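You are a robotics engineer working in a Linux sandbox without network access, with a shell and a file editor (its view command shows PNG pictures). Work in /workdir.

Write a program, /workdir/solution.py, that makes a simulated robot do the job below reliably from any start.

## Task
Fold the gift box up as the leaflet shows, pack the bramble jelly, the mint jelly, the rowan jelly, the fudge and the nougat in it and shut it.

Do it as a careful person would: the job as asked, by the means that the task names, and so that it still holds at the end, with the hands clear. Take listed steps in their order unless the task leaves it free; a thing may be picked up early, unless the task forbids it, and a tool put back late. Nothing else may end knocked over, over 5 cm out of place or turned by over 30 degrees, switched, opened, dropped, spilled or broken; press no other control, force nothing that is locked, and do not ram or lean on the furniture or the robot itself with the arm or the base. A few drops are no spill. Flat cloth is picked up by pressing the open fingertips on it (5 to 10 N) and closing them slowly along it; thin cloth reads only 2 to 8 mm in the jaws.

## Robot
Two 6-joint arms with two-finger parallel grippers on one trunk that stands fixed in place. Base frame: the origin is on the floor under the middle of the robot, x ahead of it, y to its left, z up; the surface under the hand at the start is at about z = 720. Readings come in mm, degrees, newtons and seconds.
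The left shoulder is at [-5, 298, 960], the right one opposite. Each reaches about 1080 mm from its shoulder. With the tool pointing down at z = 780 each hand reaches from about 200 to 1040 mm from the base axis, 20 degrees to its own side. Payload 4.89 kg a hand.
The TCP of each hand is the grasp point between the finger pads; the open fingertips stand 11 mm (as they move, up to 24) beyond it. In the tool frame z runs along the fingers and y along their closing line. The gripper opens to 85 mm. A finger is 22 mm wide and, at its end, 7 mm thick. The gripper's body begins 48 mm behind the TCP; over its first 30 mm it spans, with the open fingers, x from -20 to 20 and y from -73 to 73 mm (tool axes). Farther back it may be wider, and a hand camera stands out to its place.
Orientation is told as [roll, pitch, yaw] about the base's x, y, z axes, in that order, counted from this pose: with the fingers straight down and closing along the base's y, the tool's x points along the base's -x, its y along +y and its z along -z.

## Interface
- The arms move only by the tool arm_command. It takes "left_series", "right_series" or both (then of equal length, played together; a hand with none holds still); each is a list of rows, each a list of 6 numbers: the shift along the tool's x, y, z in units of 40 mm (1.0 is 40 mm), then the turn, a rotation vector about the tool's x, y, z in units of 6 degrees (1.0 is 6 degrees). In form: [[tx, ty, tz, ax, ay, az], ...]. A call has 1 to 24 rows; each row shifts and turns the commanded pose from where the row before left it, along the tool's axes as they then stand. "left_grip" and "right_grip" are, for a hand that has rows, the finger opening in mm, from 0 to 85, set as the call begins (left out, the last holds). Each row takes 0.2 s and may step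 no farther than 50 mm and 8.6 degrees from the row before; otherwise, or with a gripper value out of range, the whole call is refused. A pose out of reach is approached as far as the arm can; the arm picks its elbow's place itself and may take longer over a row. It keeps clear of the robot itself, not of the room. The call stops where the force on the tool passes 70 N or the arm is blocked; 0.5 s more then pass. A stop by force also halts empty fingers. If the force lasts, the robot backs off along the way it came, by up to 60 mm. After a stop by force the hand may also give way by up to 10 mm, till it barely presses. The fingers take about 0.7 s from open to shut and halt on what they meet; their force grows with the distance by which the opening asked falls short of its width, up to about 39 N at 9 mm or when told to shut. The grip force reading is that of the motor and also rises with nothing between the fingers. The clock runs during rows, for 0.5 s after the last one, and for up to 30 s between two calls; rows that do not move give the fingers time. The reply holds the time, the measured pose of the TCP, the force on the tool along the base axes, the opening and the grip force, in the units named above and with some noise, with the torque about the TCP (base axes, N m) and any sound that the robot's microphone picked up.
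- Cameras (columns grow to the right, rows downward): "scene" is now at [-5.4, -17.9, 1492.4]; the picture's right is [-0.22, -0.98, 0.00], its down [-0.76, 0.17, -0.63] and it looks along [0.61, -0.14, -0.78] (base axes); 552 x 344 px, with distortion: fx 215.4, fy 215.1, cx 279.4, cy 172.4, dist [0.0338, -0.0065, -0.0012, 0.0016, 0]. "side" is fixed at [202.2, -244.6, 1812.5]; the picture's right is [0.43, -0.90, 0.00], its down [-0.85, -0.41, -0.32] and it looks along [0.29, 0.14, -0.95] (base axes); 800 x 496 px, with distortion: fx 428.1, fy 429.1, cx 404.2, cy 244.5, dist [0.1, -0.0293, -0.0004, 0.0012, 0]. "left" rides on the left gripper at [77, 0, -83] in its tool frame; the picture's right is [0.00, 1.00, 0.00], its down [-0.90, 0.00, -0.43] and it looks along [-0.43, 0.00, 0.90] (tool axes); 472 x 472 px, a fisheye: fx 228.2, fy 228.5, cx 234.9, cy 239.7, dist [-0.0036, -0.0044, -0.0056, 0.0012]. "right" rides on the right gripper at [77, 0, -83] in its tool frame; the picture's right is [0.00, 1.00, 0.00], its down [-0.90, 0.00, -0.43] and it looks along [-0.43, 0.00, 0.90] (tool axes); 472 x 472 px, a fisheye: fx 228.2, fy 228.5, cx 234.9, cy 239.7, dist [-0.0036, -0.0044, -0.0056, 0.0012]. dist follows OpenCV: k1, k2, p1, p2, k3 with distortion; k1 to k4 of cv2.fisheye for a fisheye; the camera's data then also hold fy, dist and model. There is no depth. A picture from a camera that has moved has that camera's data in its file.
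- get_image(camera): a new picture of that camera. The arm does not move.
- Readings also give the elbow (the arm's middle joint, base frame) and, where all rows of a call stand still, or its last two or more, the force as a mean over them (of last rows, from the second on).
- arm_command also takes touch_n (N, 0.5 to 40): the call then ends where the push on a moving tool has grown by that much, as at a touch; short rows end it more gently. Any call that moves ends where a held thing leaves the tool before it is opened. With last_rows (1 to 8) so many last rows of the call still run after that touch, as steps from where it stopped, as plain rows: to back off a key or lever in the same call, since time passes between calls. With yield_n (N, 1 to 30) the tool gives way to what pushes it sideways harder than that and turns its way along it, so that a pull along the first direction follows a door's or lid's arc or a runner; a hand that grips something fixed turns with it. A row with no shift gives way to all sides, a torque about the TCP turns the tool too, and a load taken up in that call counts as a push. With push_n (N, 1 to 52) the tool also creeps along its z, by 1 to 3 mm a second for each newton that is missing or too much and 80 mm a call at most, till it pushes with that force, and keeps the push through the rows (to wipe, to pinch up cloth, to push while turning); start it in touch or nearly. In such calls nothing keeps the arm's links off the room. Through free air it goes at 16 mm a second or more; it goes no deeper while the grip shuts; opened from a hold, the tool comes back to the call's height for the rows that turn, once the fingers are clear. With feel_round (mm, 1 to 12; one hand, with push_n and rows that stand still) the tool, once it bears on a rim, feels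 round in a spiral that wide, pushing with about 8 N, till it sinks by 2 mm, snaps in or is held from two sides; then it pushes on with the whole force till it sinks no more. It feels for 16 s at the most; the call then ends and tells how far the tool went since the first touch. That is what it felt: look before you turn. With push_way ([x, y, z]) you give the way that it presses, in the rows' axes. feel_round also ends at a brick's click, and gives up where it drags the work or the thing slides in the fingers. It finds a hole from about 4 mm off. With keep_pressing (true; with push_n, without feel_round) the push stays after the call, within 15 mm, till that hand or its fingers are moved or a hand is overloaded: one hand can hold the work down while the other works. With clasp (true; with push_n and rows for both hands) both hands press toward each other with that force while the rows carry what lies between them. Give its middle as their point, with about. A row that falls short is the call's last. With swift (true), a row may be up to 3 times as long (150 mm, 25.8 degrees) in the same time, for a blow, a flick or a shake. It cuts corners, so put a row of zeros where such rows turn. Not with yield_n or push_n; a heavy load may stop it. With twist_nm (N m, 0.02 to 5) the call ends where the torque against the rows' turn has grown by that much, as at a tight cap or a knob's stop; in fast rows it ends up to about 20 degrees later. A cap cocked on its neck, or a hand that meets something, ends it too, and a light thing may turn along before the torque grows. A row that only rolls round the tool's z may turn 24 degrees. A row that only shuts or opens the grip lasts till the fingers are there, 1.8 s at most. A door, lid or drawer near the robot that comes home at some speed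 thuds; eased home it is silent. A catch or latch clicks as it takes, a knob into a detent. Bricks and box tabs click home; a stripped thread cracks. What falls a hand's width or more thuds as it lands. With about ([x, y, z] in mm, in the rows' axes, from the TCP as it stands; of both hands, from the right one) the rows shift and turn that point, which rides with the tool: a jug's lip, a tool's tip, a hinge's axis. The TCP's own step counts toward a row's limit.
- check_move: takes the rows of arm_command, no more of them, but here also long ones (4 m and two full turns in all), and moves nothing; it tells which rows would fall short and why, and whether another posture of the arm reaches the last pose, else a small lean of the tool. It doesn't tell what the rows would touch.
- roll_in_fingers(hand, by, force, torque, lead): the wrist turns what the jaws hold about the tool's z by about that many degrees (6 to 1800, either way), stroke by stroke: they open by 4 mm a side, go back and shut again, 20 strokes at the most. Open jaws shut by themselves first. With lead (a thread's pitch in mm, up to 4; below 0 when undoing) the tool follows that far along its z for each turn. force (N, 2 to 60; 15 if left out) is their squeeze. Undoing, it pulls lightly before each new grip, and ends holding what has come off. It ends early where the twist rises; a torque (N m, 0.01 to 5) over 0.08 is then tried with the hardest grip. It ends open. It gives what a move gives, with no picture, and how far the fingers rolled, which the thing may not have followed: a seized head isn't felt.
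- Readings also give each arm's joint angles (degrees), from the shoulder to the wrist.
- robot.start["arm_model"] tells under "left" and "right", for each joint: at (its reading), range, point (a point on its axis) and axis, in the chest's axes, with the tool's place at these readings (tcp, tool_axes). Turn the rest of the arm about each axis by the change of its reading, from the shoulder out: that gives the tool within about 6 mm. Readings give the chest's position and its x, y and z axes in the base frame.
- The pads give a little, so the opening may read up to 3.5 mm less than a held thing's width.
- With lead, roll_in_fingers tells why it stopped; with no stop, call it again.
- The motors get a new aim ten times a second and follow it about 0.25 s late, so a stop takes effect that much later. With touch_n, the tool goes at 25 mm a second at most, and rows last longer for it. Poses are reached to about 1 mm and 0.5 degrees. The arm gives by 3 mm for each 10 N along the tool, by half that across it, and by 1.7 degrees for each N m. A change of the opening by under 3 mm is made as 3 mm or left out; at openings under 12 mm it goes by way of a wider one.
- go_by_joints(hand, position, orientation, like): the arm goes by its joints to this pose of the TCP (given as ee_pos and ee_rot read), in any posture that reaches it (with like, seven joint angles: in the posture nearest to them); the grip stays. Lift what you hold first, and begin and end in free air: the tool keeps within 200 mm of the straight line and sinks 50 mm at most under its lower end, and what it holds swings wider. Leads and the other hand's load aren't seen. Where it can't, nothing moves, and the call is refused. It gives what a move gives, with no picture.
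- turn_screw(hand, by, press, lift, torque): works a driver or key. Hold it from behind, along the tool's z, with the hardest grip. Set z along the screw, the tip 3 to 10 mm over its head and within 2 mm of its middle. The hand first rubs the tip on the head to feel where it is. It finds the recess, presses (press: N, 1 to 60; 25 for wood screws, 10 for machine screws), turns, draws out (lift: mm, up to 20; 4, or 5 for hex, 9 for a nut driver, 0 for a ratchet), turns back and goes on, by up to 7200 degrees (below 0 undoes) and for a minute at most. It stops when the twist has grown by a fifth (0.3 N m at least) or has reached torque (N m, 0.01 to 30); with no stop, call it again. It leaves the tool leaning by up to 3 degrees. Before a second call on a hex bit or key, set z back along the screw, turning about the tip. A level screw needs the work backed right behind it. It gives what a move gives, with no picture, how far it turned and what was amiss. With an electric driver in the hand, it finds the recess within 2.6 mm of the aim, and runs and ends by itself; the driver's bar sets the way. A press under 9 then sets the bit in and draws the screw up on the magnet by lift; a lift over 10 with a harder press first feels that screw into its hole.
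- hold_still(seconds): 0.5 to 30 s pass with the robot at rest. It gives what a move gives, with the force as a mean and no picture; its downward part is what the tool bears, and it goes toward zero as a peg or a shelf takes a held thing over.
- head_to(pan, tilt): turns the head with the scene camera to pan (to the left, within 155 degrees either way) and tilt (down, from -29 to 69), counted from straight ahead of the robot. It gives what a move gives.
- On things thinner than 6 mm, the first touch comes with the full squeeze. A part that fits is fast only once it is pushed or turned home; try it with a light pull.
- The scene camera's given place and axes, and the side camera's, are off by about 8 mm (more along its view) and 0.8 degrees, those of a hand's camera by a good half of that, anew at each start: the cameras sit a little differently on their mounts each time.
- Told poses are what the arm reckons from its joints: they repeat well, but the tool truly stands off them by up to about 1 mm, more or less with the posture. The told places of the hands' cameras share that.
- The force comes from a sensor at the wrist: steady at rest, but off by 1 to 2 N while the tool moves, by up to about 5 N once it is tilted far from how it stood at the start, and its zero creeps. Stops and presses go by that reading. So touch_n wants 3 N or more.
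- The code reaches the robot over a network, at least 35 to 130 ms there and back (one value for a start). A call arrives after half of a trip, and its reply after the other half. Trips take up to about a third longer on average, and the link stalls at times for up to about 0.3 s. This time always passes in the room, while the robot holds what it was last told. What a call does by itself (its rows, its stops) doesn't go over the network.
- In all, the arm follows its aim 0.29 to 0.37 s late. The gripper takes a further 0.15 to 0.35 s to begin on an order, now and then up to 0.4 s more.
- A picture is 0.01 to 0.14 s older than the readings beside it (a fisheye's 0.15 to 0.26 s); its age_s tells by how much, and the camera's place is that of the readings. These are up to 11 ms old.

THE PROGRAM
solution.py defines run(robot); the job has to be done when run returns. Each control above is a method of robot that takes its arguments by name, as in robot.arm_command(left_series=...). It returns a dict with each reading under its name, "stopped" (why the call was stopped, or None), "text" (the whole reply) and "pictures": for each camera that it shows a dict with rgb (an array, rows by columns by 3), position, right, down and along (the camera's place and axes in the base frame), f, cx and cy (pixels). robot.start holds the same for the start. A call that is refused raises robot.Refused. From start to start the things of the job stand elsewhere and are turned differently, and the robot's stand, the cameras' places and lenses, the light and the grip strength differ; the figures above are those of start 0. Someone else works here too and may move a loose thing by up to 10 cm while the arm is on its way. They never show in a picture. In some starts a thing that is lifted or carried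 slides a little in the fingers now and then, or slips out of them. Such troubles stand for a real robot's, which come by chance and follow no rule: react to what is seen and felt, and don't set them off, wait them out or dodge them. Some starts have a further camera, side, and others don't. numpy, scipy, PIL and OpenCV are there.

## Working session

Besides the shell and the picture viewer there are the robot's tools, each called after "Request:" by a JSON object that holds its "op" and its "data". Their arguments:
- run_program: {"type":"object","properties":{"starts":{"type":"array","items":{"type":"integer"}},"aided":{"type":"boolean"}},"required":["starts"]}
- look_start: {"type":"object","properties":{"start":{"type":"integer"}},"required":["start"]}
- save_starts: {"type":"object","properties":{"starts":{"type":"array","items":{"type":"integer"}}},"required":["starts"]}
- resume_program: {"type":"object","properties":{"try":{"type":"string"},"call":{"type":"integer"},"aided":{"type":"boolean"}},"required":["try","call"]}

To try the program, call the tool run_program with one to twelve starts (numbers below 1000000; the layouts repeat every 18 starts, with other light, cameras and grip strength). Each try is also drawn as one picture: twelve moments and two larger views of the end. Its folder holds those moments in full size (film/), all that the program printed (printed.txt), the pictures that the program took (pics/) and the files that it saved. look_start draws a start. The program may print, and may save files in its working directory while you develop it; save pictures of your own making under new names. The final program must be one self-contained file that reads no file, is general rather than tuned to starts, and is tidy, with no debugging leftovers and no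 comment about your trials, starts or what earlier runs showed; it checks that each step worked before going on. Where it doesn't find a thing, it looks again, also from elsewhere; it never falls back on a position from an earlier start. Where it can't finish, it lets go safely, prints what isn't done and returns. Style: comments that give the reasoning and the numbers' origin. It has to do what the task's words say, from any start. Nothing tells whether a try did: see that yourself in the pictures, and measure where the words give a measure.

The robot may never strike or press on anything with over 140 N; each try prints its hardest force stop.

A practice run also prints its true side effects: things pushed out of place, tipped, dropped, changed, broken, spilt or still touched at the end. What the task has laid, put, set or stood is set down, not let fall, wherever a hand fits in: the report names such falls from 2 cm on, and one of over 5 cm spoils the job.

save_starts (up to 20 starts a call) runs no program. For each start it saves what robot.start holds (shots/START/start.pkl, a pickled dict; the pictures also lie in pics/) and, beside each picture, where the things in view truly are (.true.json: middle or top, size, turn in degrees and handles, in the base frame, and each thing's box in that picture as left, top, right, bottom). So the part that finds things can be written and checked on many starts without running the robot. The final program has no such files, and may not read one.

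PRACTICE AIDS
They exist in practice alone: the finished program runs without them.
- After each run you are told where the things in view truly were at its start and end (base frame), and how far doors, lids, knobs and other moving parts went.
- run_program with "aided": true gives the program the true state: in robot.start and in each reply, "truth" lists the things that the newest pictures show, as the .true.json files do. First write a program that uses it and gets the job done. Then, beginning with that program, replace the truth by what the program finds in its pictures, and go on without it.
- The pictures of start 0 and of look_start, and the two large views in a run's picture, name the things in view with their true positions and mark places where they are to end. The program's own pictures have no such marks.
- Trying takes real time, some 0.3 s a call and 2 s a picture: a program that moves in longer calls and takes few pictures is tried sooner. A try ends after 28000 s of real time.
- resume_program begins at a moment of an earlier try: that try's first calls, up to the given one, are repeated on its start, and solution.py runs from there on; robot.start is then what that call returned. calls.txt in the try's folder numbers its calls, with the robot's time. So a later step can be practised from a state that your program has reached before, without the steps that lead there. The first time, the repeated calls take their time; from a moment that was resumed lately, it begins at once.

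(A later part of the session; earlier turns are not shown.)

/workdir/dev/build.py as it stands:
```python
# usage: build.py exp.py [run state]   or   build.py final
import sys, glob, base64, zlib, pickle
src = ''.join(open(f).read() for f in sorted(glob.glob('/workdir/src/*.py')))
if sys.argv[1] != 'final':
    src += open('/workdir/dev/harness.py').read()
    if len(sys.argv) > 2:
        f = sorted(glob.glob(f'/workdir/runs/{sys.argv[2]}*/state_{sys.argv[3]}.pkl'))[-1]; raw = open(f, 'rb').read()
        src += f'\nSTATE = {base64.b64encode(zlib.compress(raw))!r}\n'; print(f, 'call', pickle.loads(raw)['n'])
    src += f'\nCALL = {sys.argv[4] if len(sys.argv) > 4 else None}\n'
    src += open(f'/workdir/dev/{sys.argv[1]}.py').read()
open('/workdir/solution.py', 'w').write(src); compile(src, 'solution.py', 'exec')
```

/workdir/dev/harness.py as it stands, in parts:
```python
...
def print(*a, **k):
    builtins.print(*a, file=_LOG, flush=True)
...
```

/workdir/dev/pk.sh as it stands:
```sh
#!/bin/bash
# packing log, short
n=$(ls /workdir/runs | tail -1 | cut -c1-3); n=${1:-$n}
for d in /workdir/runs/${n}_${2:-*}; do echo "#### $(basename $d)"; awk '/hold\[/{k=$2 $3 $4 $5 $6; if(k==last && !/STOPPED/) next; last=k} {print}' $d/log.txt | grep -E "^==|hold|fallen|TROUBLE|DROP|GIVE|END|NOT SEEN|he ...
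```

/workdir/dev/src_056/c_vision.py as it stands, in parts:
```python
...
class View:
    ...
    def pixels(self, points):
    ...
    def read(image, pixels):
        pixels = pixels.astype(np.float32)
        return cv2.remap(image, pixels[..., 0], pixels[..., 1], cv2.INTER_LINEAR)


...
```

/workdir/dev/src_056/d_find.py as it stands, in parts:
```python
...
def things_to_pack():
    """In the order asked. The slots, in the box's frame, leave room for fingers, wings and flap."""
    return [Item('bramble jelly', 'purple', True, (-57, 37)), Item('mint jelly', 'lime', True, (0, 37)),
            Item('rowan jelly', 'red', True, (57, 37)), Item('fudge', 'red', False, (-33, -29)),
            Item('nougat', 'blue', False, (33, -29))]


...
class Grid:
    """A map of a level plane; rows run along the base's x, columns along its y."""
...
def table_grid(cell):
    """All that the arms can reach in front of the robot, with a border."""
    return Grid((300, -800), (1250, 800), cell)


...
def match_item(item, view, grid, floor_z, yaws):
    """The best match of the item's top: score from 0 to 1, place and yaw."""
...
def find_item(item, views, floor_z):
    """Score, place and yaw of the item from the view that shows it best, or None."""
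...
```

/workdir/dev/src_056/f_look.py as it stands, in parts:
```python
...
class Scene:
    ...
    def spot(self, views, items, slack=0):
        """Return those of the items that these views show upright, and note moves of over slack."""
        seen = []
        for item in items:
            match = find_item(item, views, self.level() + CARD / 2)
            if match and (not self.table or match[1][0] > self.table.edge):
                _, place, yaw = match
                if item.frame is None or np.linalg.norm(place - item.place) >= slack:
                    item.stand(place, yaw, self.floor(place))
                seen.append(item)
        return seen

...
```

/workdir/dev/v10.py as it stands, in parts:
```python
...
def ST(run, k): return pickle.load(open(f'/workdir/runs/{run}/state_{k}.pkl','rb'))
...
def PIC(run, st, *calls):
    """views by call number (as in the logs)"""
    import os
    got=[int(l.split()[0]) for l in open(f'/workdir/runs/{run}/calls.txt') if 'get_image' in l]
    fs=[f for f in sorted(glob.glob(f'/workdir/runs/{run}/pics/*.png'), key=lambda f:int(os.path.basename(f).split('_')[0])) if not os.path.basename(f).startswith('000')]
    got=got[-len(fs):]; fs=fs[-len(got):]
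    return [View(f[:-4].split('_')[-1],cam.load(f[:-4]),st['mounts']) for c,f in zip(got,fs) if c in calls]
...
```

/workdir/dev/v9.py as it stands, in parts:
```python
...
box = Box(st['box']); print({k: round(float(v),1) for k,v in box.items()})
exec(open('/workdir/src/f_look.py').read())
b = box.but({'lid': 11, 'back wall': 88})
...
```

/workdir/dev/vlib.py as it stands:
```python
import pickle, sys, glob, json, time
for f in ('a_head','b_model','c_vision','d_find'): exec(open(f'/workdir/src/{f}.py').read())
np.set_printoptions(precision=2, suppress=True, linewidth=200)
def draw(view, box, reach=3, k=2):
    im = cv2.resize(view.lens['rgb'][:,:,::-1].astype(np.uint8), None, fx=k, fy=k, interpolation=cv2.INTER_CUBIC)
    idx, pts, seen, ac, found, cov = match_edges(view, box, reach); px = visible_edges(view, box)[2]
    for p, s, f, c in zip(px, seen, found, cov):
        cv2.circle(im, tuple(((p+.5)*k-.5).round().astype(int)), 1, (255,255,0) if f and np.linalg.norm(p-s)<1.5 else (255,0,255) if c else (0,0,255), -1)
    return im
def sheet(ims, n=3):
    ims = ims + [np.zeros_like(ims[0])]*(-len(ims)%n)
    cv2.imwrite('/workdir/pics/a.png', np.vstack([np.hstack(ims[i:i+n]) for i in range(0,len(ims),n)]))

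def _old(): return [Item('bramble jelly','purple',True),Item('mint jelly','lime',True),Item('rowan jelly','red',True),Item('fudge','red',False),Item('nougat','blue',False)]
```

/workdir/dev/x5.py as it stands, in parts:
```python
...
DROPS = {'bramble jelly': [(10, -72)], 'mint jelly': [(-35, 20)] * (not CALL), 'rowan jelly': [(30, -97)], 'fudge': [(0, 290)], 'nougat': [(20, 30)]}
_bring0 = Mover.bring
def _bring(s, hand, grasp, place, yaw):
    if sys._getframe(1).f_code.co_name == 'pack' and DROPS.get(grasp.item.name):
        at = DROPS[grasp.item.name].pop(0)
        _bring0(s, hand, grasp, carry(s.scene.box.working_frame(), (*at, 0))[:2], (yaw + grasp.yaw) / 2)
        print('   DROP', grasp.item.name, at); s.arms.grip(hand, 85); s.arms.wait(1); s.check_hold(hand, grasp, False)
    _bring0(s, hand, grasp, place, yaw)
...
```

```bash
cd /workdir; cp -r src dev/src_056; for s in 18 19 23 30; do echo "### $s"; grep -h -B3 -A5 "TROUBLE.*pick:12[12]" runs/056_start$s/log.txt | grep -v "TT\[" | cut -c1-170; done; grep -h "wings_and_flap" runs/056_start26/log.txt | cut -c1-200
```

```text
### 18
   fallen[511] >fit_item:922>find_fallen:1889 fud q=0.65 at [595.8 318.1 732.4] top [0. 0. 1.] x [ 0. -1.  0.] | truth [596.0, 320.0, 732.0] 0
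   spot[516] fud at [592. 320.] err [-4.  0.] 0 z732.0
   hold[521] fud a1 y-90 l0>0 t0 w=38.4 g=0.1 z=747.7 F[-0.5 -0.3  0.2]
TROUBLE pack the fudge : the fudge is not in the fingers ['pack:1317', 'take:1288', 'pick:1226', '_ch:1872', 'check_hold:1234']
   fallen[544] >fit_item:922>find_fallen:1889 fud q=0.64 at [577.9 225.1 732.5] top [-0.  0.  1.] x [-0. -1.  0.] | truth [578.0, 227.0, 732.0] 0
   spot[549] fud at [580. 227.] err [2. 0.] 2 z732.0
   hold[554] fud a1 y-90 l0>0 t0 w=41.2 g=8.4 z=749.1 F[-1.2 -0.5  0.8]
   hold[555] fud a1 y-90 l0>0 t0 w=41.2 g=8.7 z=829.5 F[-0.6 -0.1 -1.8]
### 19
== 1 lay the blank within reach: call 29 t=33
   spot[34] fud at [790. 157.] err [-1. -2.] -4 z732.0
   hold[39] fud a1 y0 l0>0 t0 w=38.4 g=0.1 z=747.6 F[0.1 0.4 0. ]
TROUBLE lay the blank within reach : the fudge is not in the fingers ['make_room:1084', 'put_aside:1295', 'take:1288', 'pick:1226', '_ch:1872', 'check_hold:1234']
   fallen[62] >fit_item:922>find_fallen:1889 fud q=0.74 at [856.  103.9 735. ] top [ 0. -0.  1.] x [ 1.  0. -0.] | truth [856.0, 106.0, 732.0] 0
   spot[67] fud at [855. 104.] err [-1. -2.] -2 z732.0
   hold[72] fud a1 y0 l0>0 t0 w=41.1 g=9.6 z=748.0 F[0.1 0.5 0.7]
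   hold[73] fud a1 y0 l0>0 t0 w=41.1 g=9.7 z=828.4 F[-0.1  0.3 -0.9]
### 23
== 1 lay the blank within reach: call 29 t=34
   spot[34] nou at [726. 340.] err [-1.  1.] -2 z732.0
   hold[39] nou a1 y0 l0>0 t0 w=38.4 g=0.1 z=747.3 F[-0.1 -0.4  0.4]
TROUBLE lay the blank within reach : the nougat is not in the fingers ['make_room:1084', 'put_aside:1295', 'take:1288', 'pick:1226', '_ch:1872', 'check_hold:1234']
   spot[62] min at [603. 133.] err [-57. 454.] z741.0
   fallen[62] >fit_item:922>find_fallen:1889 nou q=0.78 at [789.  335.5 732.1] top [-0.  0.  1.] x [-1.  -0.1 -0. ] | truth [788.0, 335.0, 732.0] 0
   spot[67] min NOT SEEN truth {'name': 'mint jelly', 'centre': [660.0, -321.0, 741.0], 'size': [43.0, 43.0, 42.0], 'yaw': -140.0, 'tilt': 0, 'foot_top_z': [720.0, 762.0]
TROUBLE lay the blank within reach : the mint jelly is no longer where it was ['make_room:1084', 'put_aside:1295', 'take:1288', 'pick:1213']
   fallen[90] >fit_item:922>find_fallen:1889 min q=0.81 at [ 660.1 -318.1  740.3] top [-0.  0.  1.] x [ 0.1 -1.   0. ] | truth [660.0, -321.0, 741.0] 0
   spot[95] nou at [787. 335.] err [-1.  0.] -3 z732.0
   hold[100] nou a1 y0 l0>0 t0 w=40.9 g=9.2 z=747.0 F[-0.1 -0.5  0.5]
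   hold[101] nou a1 y0 l0>0 t0 w=40.9 g=9.2 z=827.2 F[ 0.   0.3 -0.9]
### 30
[81] t=107 sides:1496>prepare:1415 0.83 box 688.7 -76.7 719.4 0.9 (err 0.7 -1.7 -0.1)
   spot[86] bra at [ 671. -351.] err [-1. -1.] z741.0
   hold[91] bra a1 y0 l0>0 t0 w=31.3 g=0.1 z=758.1 F[-0.5  0.5  0.9]
TROUBLE fold up the sides : the bramble jelly is not in the fingers ['sides:1496', 'prepare:1417', 'make_room:1084', 'put_aside:1295', 'take:1288', 'pick:1226', '_ch:1872
[100] t=132 sides:1496>prepare:1415 0.83 box 688.8 -76.9 719.4 0.8 (err 0.8 -1.9 -0.2)
   fallen[119] >fit_item:922>find_fallen:1889 bra q=0.68 at [ 755.2 -322.5  739.8] top [-0. -0.  1.] x [-1. -0. -0.] | truth [753.0, -321.0, 741.0] 0
   spot[124] bra at [ 752. -322.] err [-1. -1.] z741.0
   hold[129] bra a1 y0 l0>0 t0 w=42.8 g=25.7 z=757.3 F[-1.   0.4  0.6]
[281] t=536 wings_and_flap:1690>prepare:1415 0.71 box 714.0 -119.7 719.5 0.2 (err 1.0 -0.7 0.2)
[288] t=547 wings_and_flap:1691>pin:1438>hold:1431 0.64 box 714.8 -119.7 719.5 0.3 (err 1.8 -0.7 0.3)
   [298] wings_and_flap:1696>fold_panel:1490 stopped in row 6 (left hand): the held thing left the tool
[304] t=587 wings_and_flap:1696>fold_panel:1492 0.63 box 712.5 -119.9 719.5 -1.4 (err 1.5 0.1 0.6)
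[318] t=624 wings_and_flap:1696>fold_panel:1492 0.80 box 710.5 -119.5 719.5 -0.7 (err 1.5 0.5 0.3)
   [328] wings_and_flap:1698>fold_panel:1490 stopped in row 9 (left hand): the held thing left the tool
[334] t=666 wings_and_flap:1698>fold_panel:1492 0.79 box 711.5 -120.4 719.5 -0.4 (err 1.5 1.6 0.6) FL=80/79
[339] t=673 wings_and_flap:1699>verify:1422 0.73 box 710.4 -122.7 719.5 -0.4 (err 1.4 -0.7 -0.4) FL=77/79
TROUBLE fold up the lid's wings and flap : the right wing does not stay folded ['wings_and_flap:1699', 'verify:1425']
[348] t=682 wings_and_flap:1690>prepare:1415 0.70 box 710.3 -122.5 719.5 -0.4 (err 1.3 -0.5 -0.4) FL=77/79
[355] t=694 wings_and_flap:1691>pin:1438>hold:1431 0.63 box 711.1 -122.5 719.5 -0.3 (err 2.1 -0.5 -0.3) FL=78/79
   [365] wings_and_flap:1696>fold_panel:1490 stopped in row 8 (left hand): the held thing left the tool
[371] t=735 wings_and_flap:1696>fold_panel:1492 0.74 box 711.7 -121.0 719.5 0.5 (err 1.7 1.0 0.5) FL=79/79
[376] t=741 wings_and_flap:1699>verify:1422 0.66 box 711.2 -122.8 719.5 0.5 (err 1.2 -0.8 0.5) FL=77/79
```

```bash
cd /workdir && sed -n 60,262p src/d_find.py
```

```text
        self.low, self.cell = np.array(low, float), cell
        self.points = np.stack(np.meshgrid(*(np.arange(a, b + 0.1, cell) for a, b in zip(low, high)),
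                                           indexing='ij'), axis=-1).astype(float)

    def masks(self, view, height):
        pixels = view.pixels(np.dstack([self.points, np.full(self.points.shape[:2], height)]))
        return colour_masks(view.read(view.balanced, pixels) * view.shows(pixels)[..., None])

    def read(self, image, points):
        cells = np.moveaxis((np.asarray(points, float)[..., :2] - self.low) / self.cell, -1, 0)
        return ndimage.map_coordinates(image, cells.reshape(2, -1), order=1, mode='nearest').reshape(cells.shape[1:])


def table_grid(cell):
    """All that the arms can reach in front of the robot, with a border."""
    return Grid((300, -800), (1250, 800), cell)


def stencil(size, cell, yaw):
    """Coordinates of a square of cells in a frame that is turned by yaw about its middle."""
    grid = Grid((-size, -size), (size, size), cell)
    return grid.points @ turn(Z, yaw)[:2, :2]


def mean_under(mask, shape):
    return cv2.filter2D(mask.astype(np.float32), -1, shape.astype(np.float32) / shape.sum(),
                        borderType=cv2.BORDER_CONSTANT)


def search_box(views, box, yaws):
    """The box's place to about 6 mm: its outline, as each camera would see it, slid over the card's colour."""
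    grid, half = table_grid(6), 80
    votes = [2. * masks['card'] - masks['seen'] for masks in (grid.masks(view, box['z']) for view in views)]
    best = 0, None
    for yaw in yaws:
        turned = box.but({'yaw': float(yaw)})
        outlines = [carry(frame, np.insert(panel.outline, 2, 0, axis=1))
                    for frame, panel in zip(turned.frames(), PANELS.values())]
        score = 0
        for view, vote in zip(views, votes):
            eye, inside = view.eye(), np.zeros((2 * half + 1,) * 2, np.uint8)
            for points in outlines:
                cast = eye + (points - eye) * ((eye[2] - box['z']) / np.maximum(eye[2] - points[:, 2:], 30))
                cells = (cast[:, :2] - (box['x'], box['y'])) / grid.cell + half
                cv2.fillPoly(inside, [cells[:, ::-1].round().astype(np.int32)], 1)
            border = cv2.dilate(inside, np.ones((7, 7), np.uint8)) - inside
            score = score + (mean_under(vote, inside) - mean_under(vote, border)) / len(views)
        if score.max() > best[0]:
            x, y = grid.points.reshape(-1, 2)[score.argmax()]
            best = score.max(), turned.but({'x': x, 'y': y})
    return best[1] if best[0] > 0.7 else None   # a perfect match that all views show scores 2


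def scan_crease(views, box, name, angles):
    """The box with that crease at the angle where its panels' edges find the most steps in the pictures."""
    def carried(panel):
        return panel == name or panel is not None and carried(PANELS[panel].parent)

    moving = np.array([carried(panel) for panel in PANELS])

    def score(angle):
        total = 0
        for view in views:
            index, _, _, _, found, covered = match_edges(view, box.but({name: angle}), 2.5)
            total += np.sum(np.where(found, 1, np.where(covered, 0, -0.5))[moving[EDGE_PANEL[index]]])
        return total

    return box.but({name: float(max(angles, key=score))})


def match_item(item, view, grid, floor_z, yaws):
    """The best match of the item's top: score from 0 to 1, place and yaw."""
    masks, best = grid.masks(view, floor_z + item.size[2]), (0, None, 0)
    if masks[item.colour].sum() * grid.cell ** 2 < 150:
        return best
    for yaw in [0] if item.is_jar else yaws:
        u, v = np.abs(np.moveaxis(stencil(48, grid.cell, yaw), -1, 0))
        if item.is_jar:
            reach = np.hypot(u, v)
            pale, coloured, around = reach < 16, (reach > 17) & (reach < 21.5), (reach > 17) & (reach < 27)
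        else:
            pale, coloured = (u > 21) & (u < 35) & (v < 21), (u < 20) & (v < 21)
            around = (u < 41) & (v < 27) & ((u > 36) | (v > 22))
        score = mean_under(masks[item.colour], coloured) * mean_under(masks['pale'], pale) * (
            1 - mean_under(masks['pale'], around))
        if score.max() > best[0]:
            best = float(score.max()), grid.points.reshape(-1, 2)[score.argmax()], float(yaw)
    return best


def find_item(item, views, floor_z):
    """Score, place and yaw of the item from the view that shows it best, or None."""
    found = []
    for view in views:
        score, place, yaw = match_item(item, view, table_grid(3), floor_z, range(0, 180, 15))
        if score > 0.1:
            score, place, yaw = match_item(item, view, Grid(place - 60, place + 60, 1), floor_z,
                                           np.arange(yaw - 12, yaw + 13, 2))
            found.append((score, place, yaw))
    best = max(found, key=lambda match: match[0], default=None)
    # Red beside pale is common: floor tiles and the other red item score up to 0.42, a true match over 0.55.
    return best if best and best[0] > (0.47 if item.colour == 'red' else 0.28) else None


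def item_surface(item):
    """Points 6 mm apart on the item's opaque faces, their normals, and their look: 0 coloured, 1 pale, 2 either."""
    rows = []
    if item.is_jar:
        # Rings of the lid and of the jelly, as radius, height, upward part of the normal, and look.
        for radius, z, up, look in ((3, 21, 1, 1), (8, 21, 1, 1), (13, 21, 1, 1), (19, 21, 1, 0), (21.5, 19, 0, 0),
                                    (21.5, 14, 0, 0), (20, 12, -1, 0), *[(18, z, 0, 2) for z in (3, -3, -9, -15)],
                                    *[(radius, -17, -1, 0) for radius in (3, 9, 15)]):
            for out in map(heading, np.linspace(0, 360, round(radius), endpoint=False)):
                rows.append((*radius * out, z, *(1 - abs(up)) * out, up, look))
    else:
        for normal in (X, Y, Z, -X, -Y, -Z):
            spans = [[side * size / 2] if side else np.linspace(3 - size / 2, size / 2 - 3, round(size / 6))
                     for side, size in zip(normal, item.size)]
            rows += [(*point, *normal, not (normal[2] > 0 and abs(point[0]) < 20)) for point in product(*spans)]
    rows = np.array(rows, np.float32)
    return rows[:, :3], rows[:, 3:6], rows[:, 6].astype(int)


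def surface_votes(item, view, table, floor_z):
    """For each look of item_surface, a map of how far the picture speaks for it (1) or against it (-1)."""
    masks = table.grid.masks(view, floor_z)
    coloured = 1. * (masks[item.colour] | masks['maroon'] & (item.colour == 'purple'))   # bramble jelly is maroon
    pale = 1. * (masks['pale'] | masks['cream'])
    ground = masks['card'] | masks['wood'] & ~masks['cream']
    # Lettering and glare put pale into the coloured parts.
    votes = np.float32([coloured, pale - coloured, coloured + 0.7 * pale]) - ground
    # The floor counts for nothing, and neither does what the furniture may hide.
    cells = table.grid.points
    clear = [table.clearance(cells + (view.eye()[:2] - cells) * share) > 0 for share in (0.15, 0.3, 0.45)]
    return ndimage.gaussian_filter(votes * np.all([table.is_open(cells), *clear], axis=0), (0, 0.7, 0.7))


def find_fallen(item, views, table, box, others):
    """Score (up to 1) and frame of an item however it lies: the best of random poses, bred over 24 rounds."""
    random, grid, floor_z = np.random.default_rng(0), table.grid, box['z']
    points, normals, looks = item_surface(item)
    votes = [surface_votes(item, view, table, floor_z) for view in views]

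    def read(eye, vote, look, places):
        cast = eye[:2] + (places[..., :2] - eye[:2]) * (eye[2] - floor_z) / np.maximum(eye[2] - places[..., 2:], 30)
        cells = np.clip((cast - grid.low) / grid.cell, 0, np.array(vote.shape[1:]) - 1).round().astype(int)
        return vote[look, cells[..., 0], cells[..., 1]]

    def is_free(middles):
        return np.all([table.is_open(middles), *[
            np.any(np.abs(carry(np.linalg.inv(other.frame), middles)) > other.size / 2 + 8, axis=1)
            for other in others]], axis=0)

    def doubt(middles):
        return np.linalg.norm(middles[:, :2] - item.place, axis=1) / 2000

    def judge(middles, turns):
        """The area that agrees with the pictures less the area that doesn't, and the area that shows."""
        axes = np.swapaxes(turns.as_matrix(), 1, 2)
        places, outward, agreed, shown = points @ axes + middles[:, None], normals @ axes, 0, 0
        for view, vote in zip(views, votes):
            sight = view.eye() - middles
            facing = np.einsum('nij,nj->ni', outward, sight / np.linalg.norm(sight, axis=1, keepdims=True)).clip(0)
            agreed += np.sum(facing * read(view.eye(), vote, looks, places), axis=1)
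            shown += facing.sum(axis=1)
        return np.where(is_free(middles), agreed - doubt(middles) * shown, -np.inf), shown

    seeds = np.vstack([np.insert(grid.points[::3, ::3].reshape(-1, 2), 2, floor_z + z, axis=1) for z in (15, 35, 55)])
    seeds = seeds[is_free(seeds)]
    evidence = sum(read(view.eye(), vote, 2, seeds) for view, vote in zip(views, votes))
    chance = np.exp(15 * (evidence / len(views) - doubt(seeds)))
    middles = random.choice(seeds, 3000, p=chance / chance.sum())
    turns = Rotation.from_quat(random.normal(size=(3000, 4)))
    for spread in np.geomspace(1, 0.08, 24):
        # It lies on the table, or else on the box and its contents.
        resting = floor_z + np.max(turns.inv().apply(-Z) @ points.T, axis=1)
        middles[:, 2] = np.clip(middles[:, 2], resting, resting + 2 + 55 * (BLANK.distance(box, middles) < 1))
        score, shown = judge(middles, turns)
        best = np.argmax(score)
        frame, quality = pose(middles[best], turns[best].as_matrix()), score[best] / shown[best]
        # Parents are drawn from six groups by where their tops point, so that no way up dies out early.
        tops = np.argmax(turns.apply(Z) @ np.vstack([np.eye(3), -np.eye(3)]).T, axis=1)
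        parents = np.repeat([np.argsort(-np.where(tops == top, score, -np.inf))[:8] for top in range(6)], 16)
        noise = random.normal(size=(len(parents), 6)) * spread
        noise[::16] = 0
        middles = middles[parents] + 6 * noise[:, :3]
        turns = Rotation.from_rotvec(15 * noise[:, 3:], degrees=True) * turns[parents]
    return quality, squared(item, frame)


def squared(item, frame):
    """The frame set level if it nearly is, and a jar's turned about its axis till its y is level."""
    axes = frame[:3, :3]
    if item.is_jar:
        top = axes[:, 2]
        across = unit(np.cross(Z, top))
        axes = np.column_stack([np.cross(across, top), across, top])
    k = np.argmax(np.abs(axes[2]))
    if abs(axes[2, k]) > 0.95:
        axes = Rotation.align_vectors([Z * np.sign(axes[2, k])], [axes[:, k]])[0].as_matrix() @ axes
    return pose(frame[:3, 3], axes)
```

```bash
cd /workdir && cat src/c_vision.py; python3 - <<'E'
exec(open('/workdir/dev/v10.py').read())
st=ST('056_start23',1)
vs=PIC('056_start23',st,*range(52,63))
print(len(vs))
it=things_to_pack()[1]
for v in vs: print(find_item(it,[v],721))
print(find_item(it,vs,721))
E
```

```text
# ---------------------------------------------------------------- pictures

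WOOD = np.float32([198, 146, 88])   # the table's usual colour; scaling it to this undoes light and colour cast


class View:
    """A hand camera's picture. The mount error (shift in mm, turn in degrees) is shared by all its views."""

    def __init__(self, hand, picture, mounts):
        self.hand, self.mounts, self.lens = hand, mounts, picture
        self.told = pose(picture['position'], Rotation.from_matrix(
            np.column_stack([picture[key] for key in ('right', 'down', 'along')])).as_matrix())
        rgb = picture['rgb'].astype(np.float32)
        hue, strength, value = np.moveaxis(cv2.cvtColor(rgb / 255, cv2.COLOR_RGB2HSV), -1, 0)
        wood = (hue > 23) & (hue < 45) & (strength > 0.4) & (value > 0.3)
        self.balanced = rgb * (WOOD / np.median(rgb[wood], axis=0)) if wood.sum() > 1000 else rgb
        # Green minus red is high on the card's faces and negative on wood, floor and cut edges.
        self.green = cv2.GaussianBlur(self.balanced[..., 1] - self.balanced[..., 0], (0, 0), 0.6)
        self.light = self.balanced[..., :2].mean(axis=2)

    def frame(self):
        error = self.mounts[self.hand]
        return self.told @ pose(error[:3], cv2.Rodrigues(np.radians(error[3:]))[0])

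    def eye(self):
        return self.frame()[:3, 3]

    def pixels(self, points):
        frame, lens = self.frame(), self.lens
        local = (points - frame[:3, 3]) @ frame[:3, :3]
        radius = np.maximum(np.hypot(local[..., 0], local[..., 1]), 1e-9)
        angle = np.arctan2(radius, local[..., 2])
        scale = angle * np.polyval([*lens['dist'][::-1], 1], np.minimum(angle, 1.5) ** 2) / radius
        return np.stack([lens['cx'] + lens['f'] * scale * local[..., 0],
                         lens['cy'] + lens['fy'] * scale * local[..., 1]], axis=-1)

    def shows(self, pixels):
        """Inside the picture and inside the lens's circle, which ends 1.08 rad off the axis."""
        off = np.hypot(pixels[..., 0] - self.lens['cx'], pixels[..., 1] - self.lens['cy'])
        size = np.array(self.green.shape[::-1])
        return (off < 1.05 * self.lens['f']) & np.all((pixels > 3) & (pixels < size - 4), axis=-1)

    @staticmethod
    def read(image, pixels):
        pixels = pixels.astype(np.float32)
        return cv2.remap(image, pixels[..., 0], pixels[..., 1], cv2.INTER_LINEAR)


def on_panels(frames, panels, points):
    return np.einsum('nij,nj->ni', frames[panels, :3, :3], points) + frames[panels, :3, 3]


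def visible_edges(view, box):
    """The model's edge points that should show as a step from green to not green in this view."""
    frames, eye = box.frames(), view.eye()
    local_eye = np.einsum('pji,pj->pi', frames[:, :3, :3], eye - frames[:, :3, 3])[EDGE_PANEL]
    points = np.column_stack([EDGE_POINT, np.where(local_eye[:, 2] > CARD / 2, CARD, 0)])
    normals = np.column_stack([EDGE_NORMAL, np.zeros(len(points))])
    tangents = np.column_stack([-EDGE_NORMAL[:, 1], EDGE_NORMAL[:, 0], np.zeros(len(points))])
    world = on_panels(frames, EDGE_PANEL, points)
    pixels = view.pixels(world)
    along = view.pixels(on_panels(frames, EDGE_PANEL, points + tangents)) - pixels
    out = view.pixels(on_panels(frames, EDGE_PANEL, points + normals)) - pixels
    across = along[:, ::-1] * (1, -1) / (np.linalg.norm(along, axis=1, keepdims=True) + 1e-9)
    across *= np.sign(np.sum(across * out, axis=1, keepdims=True))
    sight = local_eye - points
    distance = np.linalg.norm(sight, axis=1)
    facing = np.sum(sight * normals, axis=1) / distance
    # A brown cut face shows against the green if it is a pixel wide; other edges need the table behind them.
    cut_shows = EDGE_CUT & (facing * CARD * view.lens['f'] / distance > 1) & (np.abs(sight[:, 2]) > 0.1 * distance)
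    beside = on_panels(frames, EDGE_PANEL, points + 5 * normals)
    outline = np.isinf(box.first_hit(eye, beside, EDGE_PANEL)) & (np.abs(sight[:, 2]) > 0.25 * distance)
    unhidden = (1 - box.first_hit(eye, world, EDGE_PANEL)) * distance < 2
    keep = (cut_shows | outline) & unhidden & view.shows(pixels)
    return np.flatnonzero(keep), points[keep], pixels[keep], across[keep]


def match_edges(view, box, reach):
    """For each visible edge point, the step in the picture within reach pixels of it."""
    index, points, pixels, across = visible_edges(view, box)
    if not len(index):
        return index, points, pixels, across, np.zeros(0, bool), np.zeros(0, bool)
    offsets = np.arange(-reach - 3, reach + 3.1, 0.5)
    lines = pixels[:, None] + across[:, None] * offsets[:, None]
    green, light = view.read(view.green, lines), view.read(view.light, lines)
    fall = green[:, 4:-8] - green[:, 8:-4]
    # The black fingers also end the green; they stay dark beyond the step.
    real = (green[:, 2:-10] > 0.12 * light[:, 2:-10]) & (light[:, 12:] > 0.62 * light[:, :-12])
    nearness = 1 - 0.3 * (offsets[6:-6] / reach) ** 2
    best = np.clip(np.argmax(fall * real * nearness, axis=1), 1, fall.shape[1] - 2)
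    rows = np.arange(len(index))
    before, peak, after = (fall[rows, best + k] for k in (-1, 0, 1))
    found = real[rows, best] & (peak > 0.1 * light[rows, best]) & (peak >= before) & (peak >= after)
    offset = offsets[6 + best] + 0.25 * (after - before) / np.maximum(2 * peak - before - after, 1e-6)
    black = (light < 70) & (green < 0.25 * light)   # the wood's light is 172; shaded card is dark but stays green
    covered = black[:, len(offsets) // 2 - 5] | black[:, len(offsets) // 2 + 5]
    return index, points, pixels + across * offset[:, None], across, found, covered & ~found


def match_silhouette(views, box, choices):
    """The box with that one of the changes whose panels cover the most green and the least else."""
    votes = [np.where(view.green > 0.12 * view.light, 1, -1 * (view.light > 70)) for view in views]
    rims = np.insert(EDGE_POINT, 2, CARD / 2, axis=1)

    def score(change):
        points, total = on_panels(box.but(change).frames(), EDGE_PANEL, rims), 0
        for view, vote in zip(views, votes):
            pixels, inside = view.pixels(points).round().astype(np.int32), np.zeros(vote.shape, np.uint8)
            for index in range(len(PANELS)):
                cv2.fillPoly(inside, [pixels[EDGE_PANEL == index]], 1)
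            total += vote[inside > 0].sum()
        return total

    return box.but(max(choices, key=score))


def fit_box(views, box, spreads, reaches=(10, 5, 3, 2), mount_spread=None):
    """Move the model onto the pictures' edges by robust Gauss-Newton steps.

    spreads names the values to fit and how far each may be off. With mount_spread the cameras'
    mounts are fitted as well. Returns the box, and for each panel the number of its edge points
    that lie on a step in the pictures and the number that should.
    """
    prior, box, mounts = box, Box(box), views[0].mounts
    unknowns = [(box, key, prior[key], spread) for key, spread in spreads.items()]
    if mount_spread is not None:
        unknowns += [(mounts[hand], i, 0, mount_spread[i]) for hand in mounts for i in range(6)]
    stiffness = np.array([1 / spread for *_, spread in unknowns])
    for reach in reaches:
        matches = [match_edges(view, box, reach) for view in views]

        def misses():
            frames = box.frames()
            return np.concatenate([
                np.sum((view.pixels(on_panels(frames, EDGE_PANEL[index], points)) - seen) * across, axis=1)
                for view, (index, points, seen, across, _, _) in zip(views, matches)])

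        index, found, covered = (np.concatenate([match[k] for match in matches]) for k in (0, 4, 5))
        # Creases are rounded, so they tell less than cuts; neighbouring points share their errors.
        trust = found * np.where(EDGE_CUT[index], 0.7, 0.3)
        for _ in range(3):
            miss, slopes = misses(), []
            for store, key, _, _ in unknowns:
                store[key] += 0.05
                slopes.append((misses() - miss) / 0.05)
                store[key] -= 0.05
            weight = trust / np.sqrt(1 + (miss / (0.25 * reach)) ** 2)
            drift = np.array([store[key] - centre for store, key, centre, _ in unknowns])
            change = np.linalg.lstsq(np.vstack([np.array(slopes).T * weight[:, None], np.diag(stiffness)]),
                                     -np.concatenate([miss * weight, drift * stiffness]), rcond=None)[0]
            for (store, key, _, _), amount in zip(unknowns, change):
                store[key] += amount
    good = found & (np.abs(misses()) < 1.5)
    return box, {name: (int(np.sum(good[EDGE_PANEL[index] == i])), int(np.sum(~covered[EDGE_PANEL[index] == i])))
                 for i, name in enumerate(PANELS)}

4
None
(0.30113351345062256, array([602., 132.]), 0.0)
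None
None
(0.30113351345062256, array([602., 132.]), 0.0)
```

```bash
cd /workdir && python3 - <<'E'
exec(open('/workdir/dev/v10.py').read())
st=ST('056_start23',1)
vs=PIC('056_start23',st,*range(52,63))
v=vs[1]; im=v.lens['rgb'].copy(); p=v.pixels(np.array([602,132,763.])); print(p)
cv2.circle(im,tuple(p.round().astype(int).tolist()),22,(255,0,255),1)
cv2.imwrite('pics/a.png',cv2.resize(im[...,::-1],None,fx=1.5,fy=1.5))
E
cat > dev/v12.py <<'E'
# true and false scores of find_item on the first survey views of runs
exec(open('/workdir/dev/v10.py').read())
import os
from multiprocessing import Pool
def one(d):
    run=os.path.basename(d); st=ST(run,1); got=[int(l.split()[0]) for l in open(d+'/calls.txt') if 'get_image' in l]
    vs=PIC(run,st,*got[:4]); out=run
    for it,dd in zip(things_to_pack(),st['items']):
        sc=[]
        for v in vs:
            s,p,y=match_item(it,v,table_grid(3),721,range(0,180,15))
            if s>0.1:
                s,p,y=match_item(it,v,Grid(p-60,p+60,1),721,np.arange(y-12,y+13,2)); sc.append((s,np.linalg.norm(p-dd['frame'][:2,3])<20))
        out+=' | %s %.2f/%.2f'%(it.name[:3],max([s for s,t in sc if t],default=0),max([s for s,t in sc if not t],default=0))
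    return out
with Pool(4) as p: print('\n'.join(p.map(one,sorted(glob.glob('/workdir/runs/'+sys.argv[1]+'_*')))))
E
nproc; python3 dev/v12.py 056
```

```text
[ 72.08 330.55]
2
056_start18 | bra 0.65/0.00 | min 0.74/0.20 | row 0.94/0.18 | fud 0.82/0.00 | nou 0.73/0.00
056_start19 | bra 0.67/0.00 | min 0.88/0.12 | row 0.89/0.21 | fud 0.78/0.00 | nou 0.76/0.00
056_start21 | bra 0.64/0.00 | min 0.57/0.00 | row 0.89/0.17 | fud 0.82/0.21 | nou 0.78/0.00
056_start23 | bra 0.62/0.00 | min 0.92/0.00 | row 0.94/0.19 | fud 0.78/0.16 | nou 0.73/0.00
056_start25 | bra 0.67/0.00 | min 0.66/0.00 | row 0.74/0.23 | fud 0.84/0.26 | nou 0.63/0.00
056_start26 | bra 0.70/0.00 | min 0.57/0.00 | row 0.93/0.18 | fud 0.71/0.00 | nou 0.75/0.00
056_start28 | bra 0.74/0.00 | min 0.82/0.21 | row 0.95/0.20 | fud 0.82/0.18 | nou 0.58/0.00
056_start29 | bra 0.64/0.00 | min 0.55/0.00 | row 0.88/0.22 | fud 0.80/0.23 | nou 0.76/0.00
056_start30 | bra 0.70/0.00 | min 0.91/0.13 | row 0.90/0.17 | fud 0.80/0.37 | nou 0.67/0.00
056_start35 | bra 0.39/0.00 | min 0.88/0.14 | row 0.94/0.18 | fud 0.83/0.15 | nou 0.64/0.00
```

View /workdir/pics/a.png

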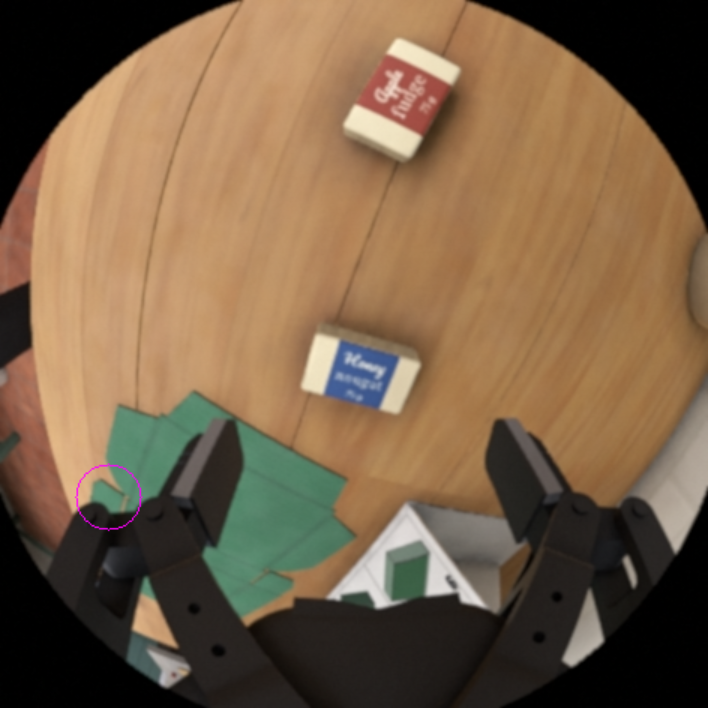

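```bash
cd /workdir && python3 - <<'E'
import sys; sys.path.insert(0,'dev'); from ed import sub, cut
cut('src/d_find.py', "    best = max(found, key=lambda match: match[0], default=None)", "def item_surface", '''    if not found:
        return None
    score, place, yaw = max(found, key=lambda match: match[0])
    # A clear view of the item scores over 0.55. Red beside pale is common and scores up to 0.42,
    # and nobody shifts a thing by more than 100, so these two cases need the better match.
    doubtful = item.colour == 'red' or item.frame is not None and np.linalg.norm(place - item.place) > 130
    return (place, yaw) if score > (0.47 if doubtful else 0.28) else None


''')
sub('src/d_find.py', '"""Score, place and yaw of the item from the view that shows it best, or None."""', '"""Place and yaw of the upright item from the view that shows it best, or None."""')
sub('src/f_look.py', '''match[1][0] > self.table.edge):
                _, place, yaw = match''', '''match[0][0] > self.table.edge):
                place, yaw = match''')
cut('dev/x5.py', 'DROPS = ', '_bring0 =', "DROPS = {'bramble jelly': [(-70, -53)], 'mint jelly': [(72, 60)], 'rowan jelly': [(66, -66)], 'fudge': [(-66, -42)], 'nougat': [(72, -40)]}\n")
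sub('dev/x5.py', "(yaw + grasp.yaw) / 2)", "yaw)")
E
python3 dev/build.py x5 056_start25 8
```

```text
/workdir/runs/056_start25/state_8.pkl call 358
```

Request:
{"op": "resume_program", "data": {"try": "056_start25", "call": 358, "aided": true}}

```text
start 25: the program ran to its end; ended at 1565 s after 542 calls; force stops 0; side effects: none; picture: runs/057_start25/film.png
truly, at the start (base frame, mm): gift box middle [748.0, -156.0, 721.0], turned 24.0 degrees; bramble jelly middle [621.0, -339.0, 741.0], turned 102.0 degrees; gift box inside top [747.0, -155.0, 723.0], turned 24.0 degrees; mint jelly middle [781.0, -437.0, 741.0], turned 7.0 degrees; rowan jelly middle [851.0, -392.0, 741.0], turned 159.0 degrees; fudge middle [779.0, 363.0, 732.0], turned -37.0 degrees; nougat middle [898.0, 295.0, 732.0], turned -10.0 degrees; gift box left front ear middle [681.0, -309.0, 721.0], turned to -0.0 degrees (shut 90.0, open 0.0); gift box left side middle [636.0, -206.0, 721.0], turned to 0.0 degrees (shut 90.0, open 0.0); gift box lid flap middle [618.0, 138.0, 721.0], turned to 0.0 degrees (shut 90.0, open 0.0); gift box left lid wing middle [555.0, 2.0, 721.0], turned to 0.0 degrees (shut 90.0, open 0.0); gift box lid middle [659.0, 44.0, 721.0], turned to -0.0 degrees (shut 90.0, open 0.0); gift box left back ear middle [591.0, -103.0, 721.0], turned to 0.0 degrees (shut 90.0, open 0.0); gift box front wall middle [793.0, -259.0, 721.0], turned to -0.0 degrees (shut 90.0, open 0.0); gift box wall top middle [805.0, -286.0, 721.0], turned to -0.0 degrees (shut 90.0, open 0.0); gift box inner wall middle [816.0, -312.0, 721.0], turned to -0.0 degrees (shut 90.0, open 0.0)
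truly, at the end (base frame, mm): gift box middle [733.0, -109.0, 721.0], turned 0.0 degrees; bramble jelly middle [675.0, -71.0, 744.0], turned 162.0 degrees; gift box inside top [733.0, -107.0, 723.0], turned 0.0 degrees; mint jelly middle [732.0, -72.0, 744.0], turned -34.0 degrees; rowan jelly middle [791.0, -73.0, 744.0], turned 75.0 degrees; fudge middle [697.0, -138.0, 735.0], turned -90.0 degrees; nougat middle [765.0, -140.0, 735.0], turned -90.0 degrees; gift box left front ear middle [665.0, -192.0, 747.0], turned to 89.6 degrees (shut 90.0, open 0.0); gift box wall top middle [732.0, -192.0, 772.0], turned to 93.8 degrees (shut 90.0, open 0.0); gift box left lid wing middle [641.0, -104.0, 754.0], turned to 89.8 degrees (shut 90.0, open 0.0); gift box left side middle [636.0, -108.0, 747.0], turned to 89.8 degrees (shut 90.0, open 0.0); gift box lid flap middle [732.0, -184.0, 753.0], turned to 87.7 degrees (shut 90.0, open 0.0); gift box right back ear middle [801.0, -26.0, 747.0], turned to 89.4 degrees (shut 90.0, open 0.0); gift box back wall middle [733.0, -21.0, 747.0], turned to 87.5 degrees (shut 90.0, open 0.0); gift box front wall middle [732.0, -196.0, 747.0], turned to 89.5 degrees (shut 90.0, open 0.0); gift box inner wall middle [732.0, -189.0, 747.0], turned to 85.3 degrees (shut 90.0, open 0.0)
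truly, parts that move: gift box left front ear turns from 90 (shut) to 0 (open) degrees: -0 at the start, -2.1 to 141.7 on the way, 89.6 at the end; gift box left side turns from 90 (shut) to 0 (open) degrees: 0 at the start, 0 to 135.4 on the way, 89.8 at the end; gift box lid flap turns from 90 (shut) to 0 (open) degrees: 0 at the start, 0 to 136.3 on the way, 87.7 at the end; gift box left lid wing turns from 90 (shut) to 0 (open) degrees: 0 at the start, 0 to 151.3 on the way, 89.8 at the end; gift box lid turns from 90 (shut) to 0 (open) degrees: -0 at the start, -2.4 to 91.9 on the way, 91.9 at the end; gift box left back ear turns from 90 (shut) to 0 (open) degrees: 0 at the start, -2.1 to 151.1 on the way, 89.4 at the end; gift box front wall turns from 90 (shut) to 0 (open) degrees: -0 at the start, -0 to 96.1 on the way, 89.5 at the end; gift box wall top turns from 90 (shut) to 0 (open) degrees: -0 at the start, -0 to 96.9 on the way, 93.8 at the end
```

```bash
cd /workdir; W=200 dev/pk.sh
```

```text
#### 057_start25
== 8 pack the bramble jelly: call 358 t=0
 hold[368] bra a1 y0 l0>0 t0 w=42.1 g=22.1 z=757.0
 DROP bramble jelly (-70, -53)
 hold[373] bra a1 y0 l0>0 t0 w=85.3 g=0.0 z=837.3 STOPPED
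TROUBLE pack the bramble jelly : the bramble jelly is not in the fingers ['pack:1326', '_bring:1959', '_ch:1876', 'check_hold:1238']
 fallen[400] bra q=0.64 at [ 658.7 -150.6 743.1] top [0. 0. 1.] x [-0.9 -0.4 0. ] | truth [659.0, -150.0, 744.0] 0
 fallen[420] bra q=0.61 at [ 679.8 -139.4 743.3] top [ 0. -0. 1.] x [-0.9 0.4 -0. ] | truth [679.0, -138.0, 744.0] 0
 hold[428] bra a1 y-45 l0>0 t0 w=42.1 g=22.5 z=761.1
== 9 pack the mint jelly: call 442 t=817
 hold[452] min a1 y0 l0>0 t0 w=42.4 g=22.7 z=757.8
 DROP mint jelly (72, 60)
 hold[457] min a1 y0 l0>0 t0 w=85.3 g=0.1 z=837.2 STOPPED
TROUBLE pack the mint jelly : the mint jelly is not in the fingers ['pack:1326', '_bring:1959', '_ch:1876', 'check_hold:1238']
 fallen[480] min q=0.84 at [808.6 -49. 743.3] top [-0. -0. 1.] x [-0.7 0.8 0. ] | truth [806.0, -45.0, 744.0] 0
 fallen[500] min q=0.87 at [789.8 -57.1 742.8] top [ 0. -0. 1.] x [-1. -0.2 0. ] | truth [787.0, -56.0, 744.0] 0
 hold[508] min a1 y45 l0>0 t0 w=42.9 g=22.5 z=760.0
== 10 pack the rowan jelly: call 522 t=941
 hold[532] row a1 y0 l0>0 t0 w=42.4 g=22.9 z=757.6
 DROP rowan jelly (66, -66)
 hold[537] row a1 y0 l0>0 t0 w=85.3 g=0.1 z=837.1 STOPPED
TROUBLE pack the rowan jelly : the rowan jelly is not in the fingers ['pack:1326', '_bring:1959', '_ch:1876', 'check_hold:1238']
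 fallen[551] row q=0.63 at [ 803.7 -132.6 744.5] top [0. 1. 0.] x [-0. 0. -1.] | truth [803.0, -131.0, 745.0] 90
 fallen[564] row q=0.71 at [ 802.6 -132.9 741.9] top [0. 1. 0.] x [ 0. 0. -1.] | truth [803.0, -131.0, 745.0] 90
 hold[572] row a2 y-0 l0>0 t-90 w=42.1 g=23.1 z=752.7
 fallen[593] row q=0.68 at [ 675.2 -399.5 740.2] top [ 1. -0. 0.] x [ 0. -0. -1.] | truth [675.0, -398.0, 742.0] 90
 hold[601] row a1 y-1 l-55>35 t90 w=41.6 g=21.3 z=746.5
 fallen[622] row q=0.77 at [ 675.8 -400.4 739.6] top [ 0. -0. 1.] x [-1. 0.3 0. ] | truth [675.0, -398.0, 741.0] 0
 hold[632] row a1 y0 l0>0 t0 w=41.6 g=22.7 z=757.1
== 11 pack the fudge: call 646 t=1144
 hold[656] fud a1 y-36 l0>0 t0 w=41.1 g=6.7 z=746.6
 DROP fudge (-66, -42)
 hold[661] fud a1 y-36 l0>0 t0 w=85.3 g=0.1 z=826.4 STOPPED
TROUBLE pack the fudge : the fudge is not in the fingers ['pack:1326', '_bring:1959', '_ch:1876', 'check_hold:1238']
 fallen[675] fud q=0.67 at [ 665.8 -149.9 753.9] top [0. 0.6 0.8] x [-0. -0.8 0.6] | truth [667.0, -148.0, 755.0] 41
 fallen[688] fud q=0.80 at [ 666.4 -149.8 753.1] top [0. 0.6 0.8] x [ 0. -0.8 0.6] | truth [667.0, -148.0, 755.0] 41
TROUBLE pack the fudge : the holding hand found nothing to press on ['pack:1321', 'take:1292', 'pick:1209', 'clear_fingers:1200', 'press:812']
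 fallen[725] fud q=0.59 at [ 666.1 -145.3 733.9] top [-0. -0. 1.] x [ 0. -1. -0.] | truth [667.0, -144.0, 735.0] 0
 fallen[745] fud q=0.76 at [ 685.7 -133.4 734.8] top [0. 0. 1.] x [ 0. -1. 0.] | truth [687.0, -132.0, 735.0] 0
 hold[753] fud a1 y-90 l0>0 t0 w=41.1 g=6.2 z=749.9
== 12 pack the nougat: call 767 t=1332
 hold[777] nou a1 y-9 l0>0 t0 w=41.1 g=6.4 z=747.0
TROUBLE pack the nougat : a pose was out of reach ['pack:1326', '_bring:1958', 'bring:1242', 'travel:1173', 'go:773', 'move:754']
 fallen[803] nou q=0.83 at [ 796.3 -133.1 733. ] top [ 0. -0. 1.] x [-0. -1. -0.] | truth [797.0, -132.0, 735.0] 0
 fallen[823] nou q=0.83 at [ 774.7 -139.5 734.4] top [ 0. -0. 1.] x [0. 1. 0.] | truth [774.0, -138.0, 735.0] 0
 hold[831] nou a1 y-90 l0>0 t0 w=41.1 g=5.7 z=750.7
== 13 check the contents: call 845 t=1460
== 14 shut the lid: call 850 t=1466
[863] t=1483 shut_lid:1770>stand_lid_up:1739>hold:1435 0.72 box 731.7 -107.4 718.8 -0.2 (err -1.3 -2.4 0.8) FL=80
 TT[900] END LS=89.8 LFE=89.6 RBE=89.4 FW=89.5 WT=93.8 IW=85.3 BW=87.5 LW=89.8 FL=87.7 lF[-0.1 -0.8 -0.1] rF[ 0.8 0.8 -0.5]
```

```bash
cd /workdir && grep -l -E "has moved" runs/*/log.txt; for d in runs/050_* runs/056_* runs/047_*; do python3 - $d <<'E'
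import sys,re,math
d=sys.argv[1]; last=None; big=0
for l in open(d+'/log.txt'):
    m=re.search(r'box (-?[\d.]+) (-?[\d.]+) [\d.]+ (-?[\d.]+)',l)
    if m and 'slide_blank' not in l:
        p=[float(x) for x in m.groups()]
        if last: big=max(big,math.hypot(p[0]-last[0],p[1]-last[1]))
        last=p
    elif m: last=None
print(d[5:], round(big), end='; ')
E
done; echo; grep -h -E "^==|hold|TROUBLE|spot" runs/056_start18/log.txt | grep -E "==|fud|nou" | cut -c1-110 | head -50
```

```text
050_start1 3; 050_start14 4; 050_start15 4; 050_start16 4; 050_start2 4; 050_start4 4; 050_start6 5; 050_start9 12; 056_start18 4; 056_start19 4; 056_start21 4; 056_start23 3; 056_start25 5; 056_start26 4; 056_start28 4; 056_start29 4; 056_start30 4; 056_start35 4; 047_start0 10; 047_start1 0; 047_start11 4; 047_start13 5; 
== 1 lay the blank within reach: call 29 t=34
== 2 fold up the sides: call 65 t=76
== 3 fold in the front ears: call 114 t=177
== 4 fold in the back ears: call 147 t=246
== 5 roll over the front wall: call 182 t=317
== 6 fold up the back wall: call 243 t=434
== 7 fold up the lid's wings and flap: call 276 t=502
== 8 pack the bramble jelly: call 342 t=650
== 9 pack the mint jelly: call 366 t=691
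== 10 pack the rowan jelly: call 390 t=729
== 11 pack the fudge: call 414 t=766
   spot[419] fud at [589. 304.] err [ 0. -1.] 0 z732.0
   hold[424] fud a1 y36 l0>0 t0 w=41.2 g=8.9 z=746.9 F[ 0.1 -0.1  0.2]
   hold[425] fud a1 y36 l0>0 t0 w=41.2 g=8.2 z=826.6 F[-0.1  0.2 -1.5]
   hold[426] fud a1 y36 l0>0 t0 w=38.4 g=0.1 z=826.3 F[-0.9 -0.3 -0.5] STOPPED
TROUBLE pack the fudge : the fudge is not in the fingers ['pack:1322', 'bring:1238', '_ch:1872', 'check_hold:1
   hold[461] fud a0 y-54 l0>0 t-90 w=68.8 g=8.2 z=747.1 F[-0.5 -1.1  0.2]
   hold[462] fud a0 y-54 l0>0 t-90 w=68.8 g=8.0 z=826.8 F[-0.6  0.  -1.2]
   hold[463] fud a0 y-54 l0>0 t-90 w=68.8 g=7.6 z=825.4 F[-0.1 -1.  -0.9]
   hold[465] fud a0 y-54 l0>0 t-90 w=68.8 g=8.3 z=747.0 F[ 0.2  0.  -0.6]
   hold[490] fud a0 y-1 l35>-55 t-90 w=68.8 g=8.0 z=746.5 F[ 0.3 -0.5  0.7]
   hold[491] fud a0 y-1 l35>-55 t-90 w=68.8 g=7.9 z=825.9 F[-0.1  0.  -1.5]
   hold[492] fud a0 y-1 l35>-55 t-90 w=68.8 g=8.0 z=823.4 F[-2.2 -0.2 -1.4]
   hold[494] fud a0 y-1 l35>-55 t-90 w=68.8 g=8.3 z=743.2 F[-2.3 -0.4 -1.2]
   spot[516] fud at [592. 320.] err [-4.  0.] 0 z732.0
   hold[521] fud a1 y-90 l0>0 t0 w=38.4 g=0.1 z=747.7 F[-0.5 -0.3  0.2]
TROUBLE pack the fudge : the fudge is not in the fingers ['pack:1317', 'take:1288', 'pick:1226', '_ch:1872', '
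   spot[549] fud at [580. 227.] err [2. 0.] 2 z732.0
   hold[554] fud a1 y-90 l0>0 t0 w=41.2 g=8.4 z=749.1 F[-1.2 -0.5  0.8]
   hold[555] fud a1 y-90 l0>0 t0 w=41.2 g=8.7 z=829.5 F[-0.6 -0.1 -1.8]
   hold[556] fud a1 y-90 l0>0 t0 w=41.2 g=8.2 z=830.2 F[-0.4 -0.5 -0.9]
   hold[561] fud a1 y-90 l0>0 t0 w=41.2 g=8.0 z=752.4 F[-0.6  0.1  0.7]
   spot[568] fud at [ 620. -188.] err [-3. -1.] 2 z735.0
== 12 pack the nougat: call 568 t=1015
   spot[573] nou at [476. 266.] err [-1. -2.] 2 z732.0
   hold[578] nou a1 y0 l0>0 t0 w=41.2 g=9.7 z=748.1 F[-0.3 -0.1 -0.1]
   hold[579] nou a1 y0 l0>0 t0 w=41.2 g=9.6 z=827.7 F[-0.5 -0.3 -1.4]
   hold[580] nou a1 y0 l0>0 t0 w=41.2 g=9.4 z=827.0 F[-0.9 -0.1 -1.2]
   hold[585] nou a1 y0 l0>0 t0 w=41.2 g=9.9 z=753.4 F[-0.7 -0.5  0.1]
   spot[592] nou at [ 689. -184.] err [2. 2.] 2 z735.0
== 13 check the contents: call 592 t=1053
== 14 shut the lid: call 597 t=1059
```

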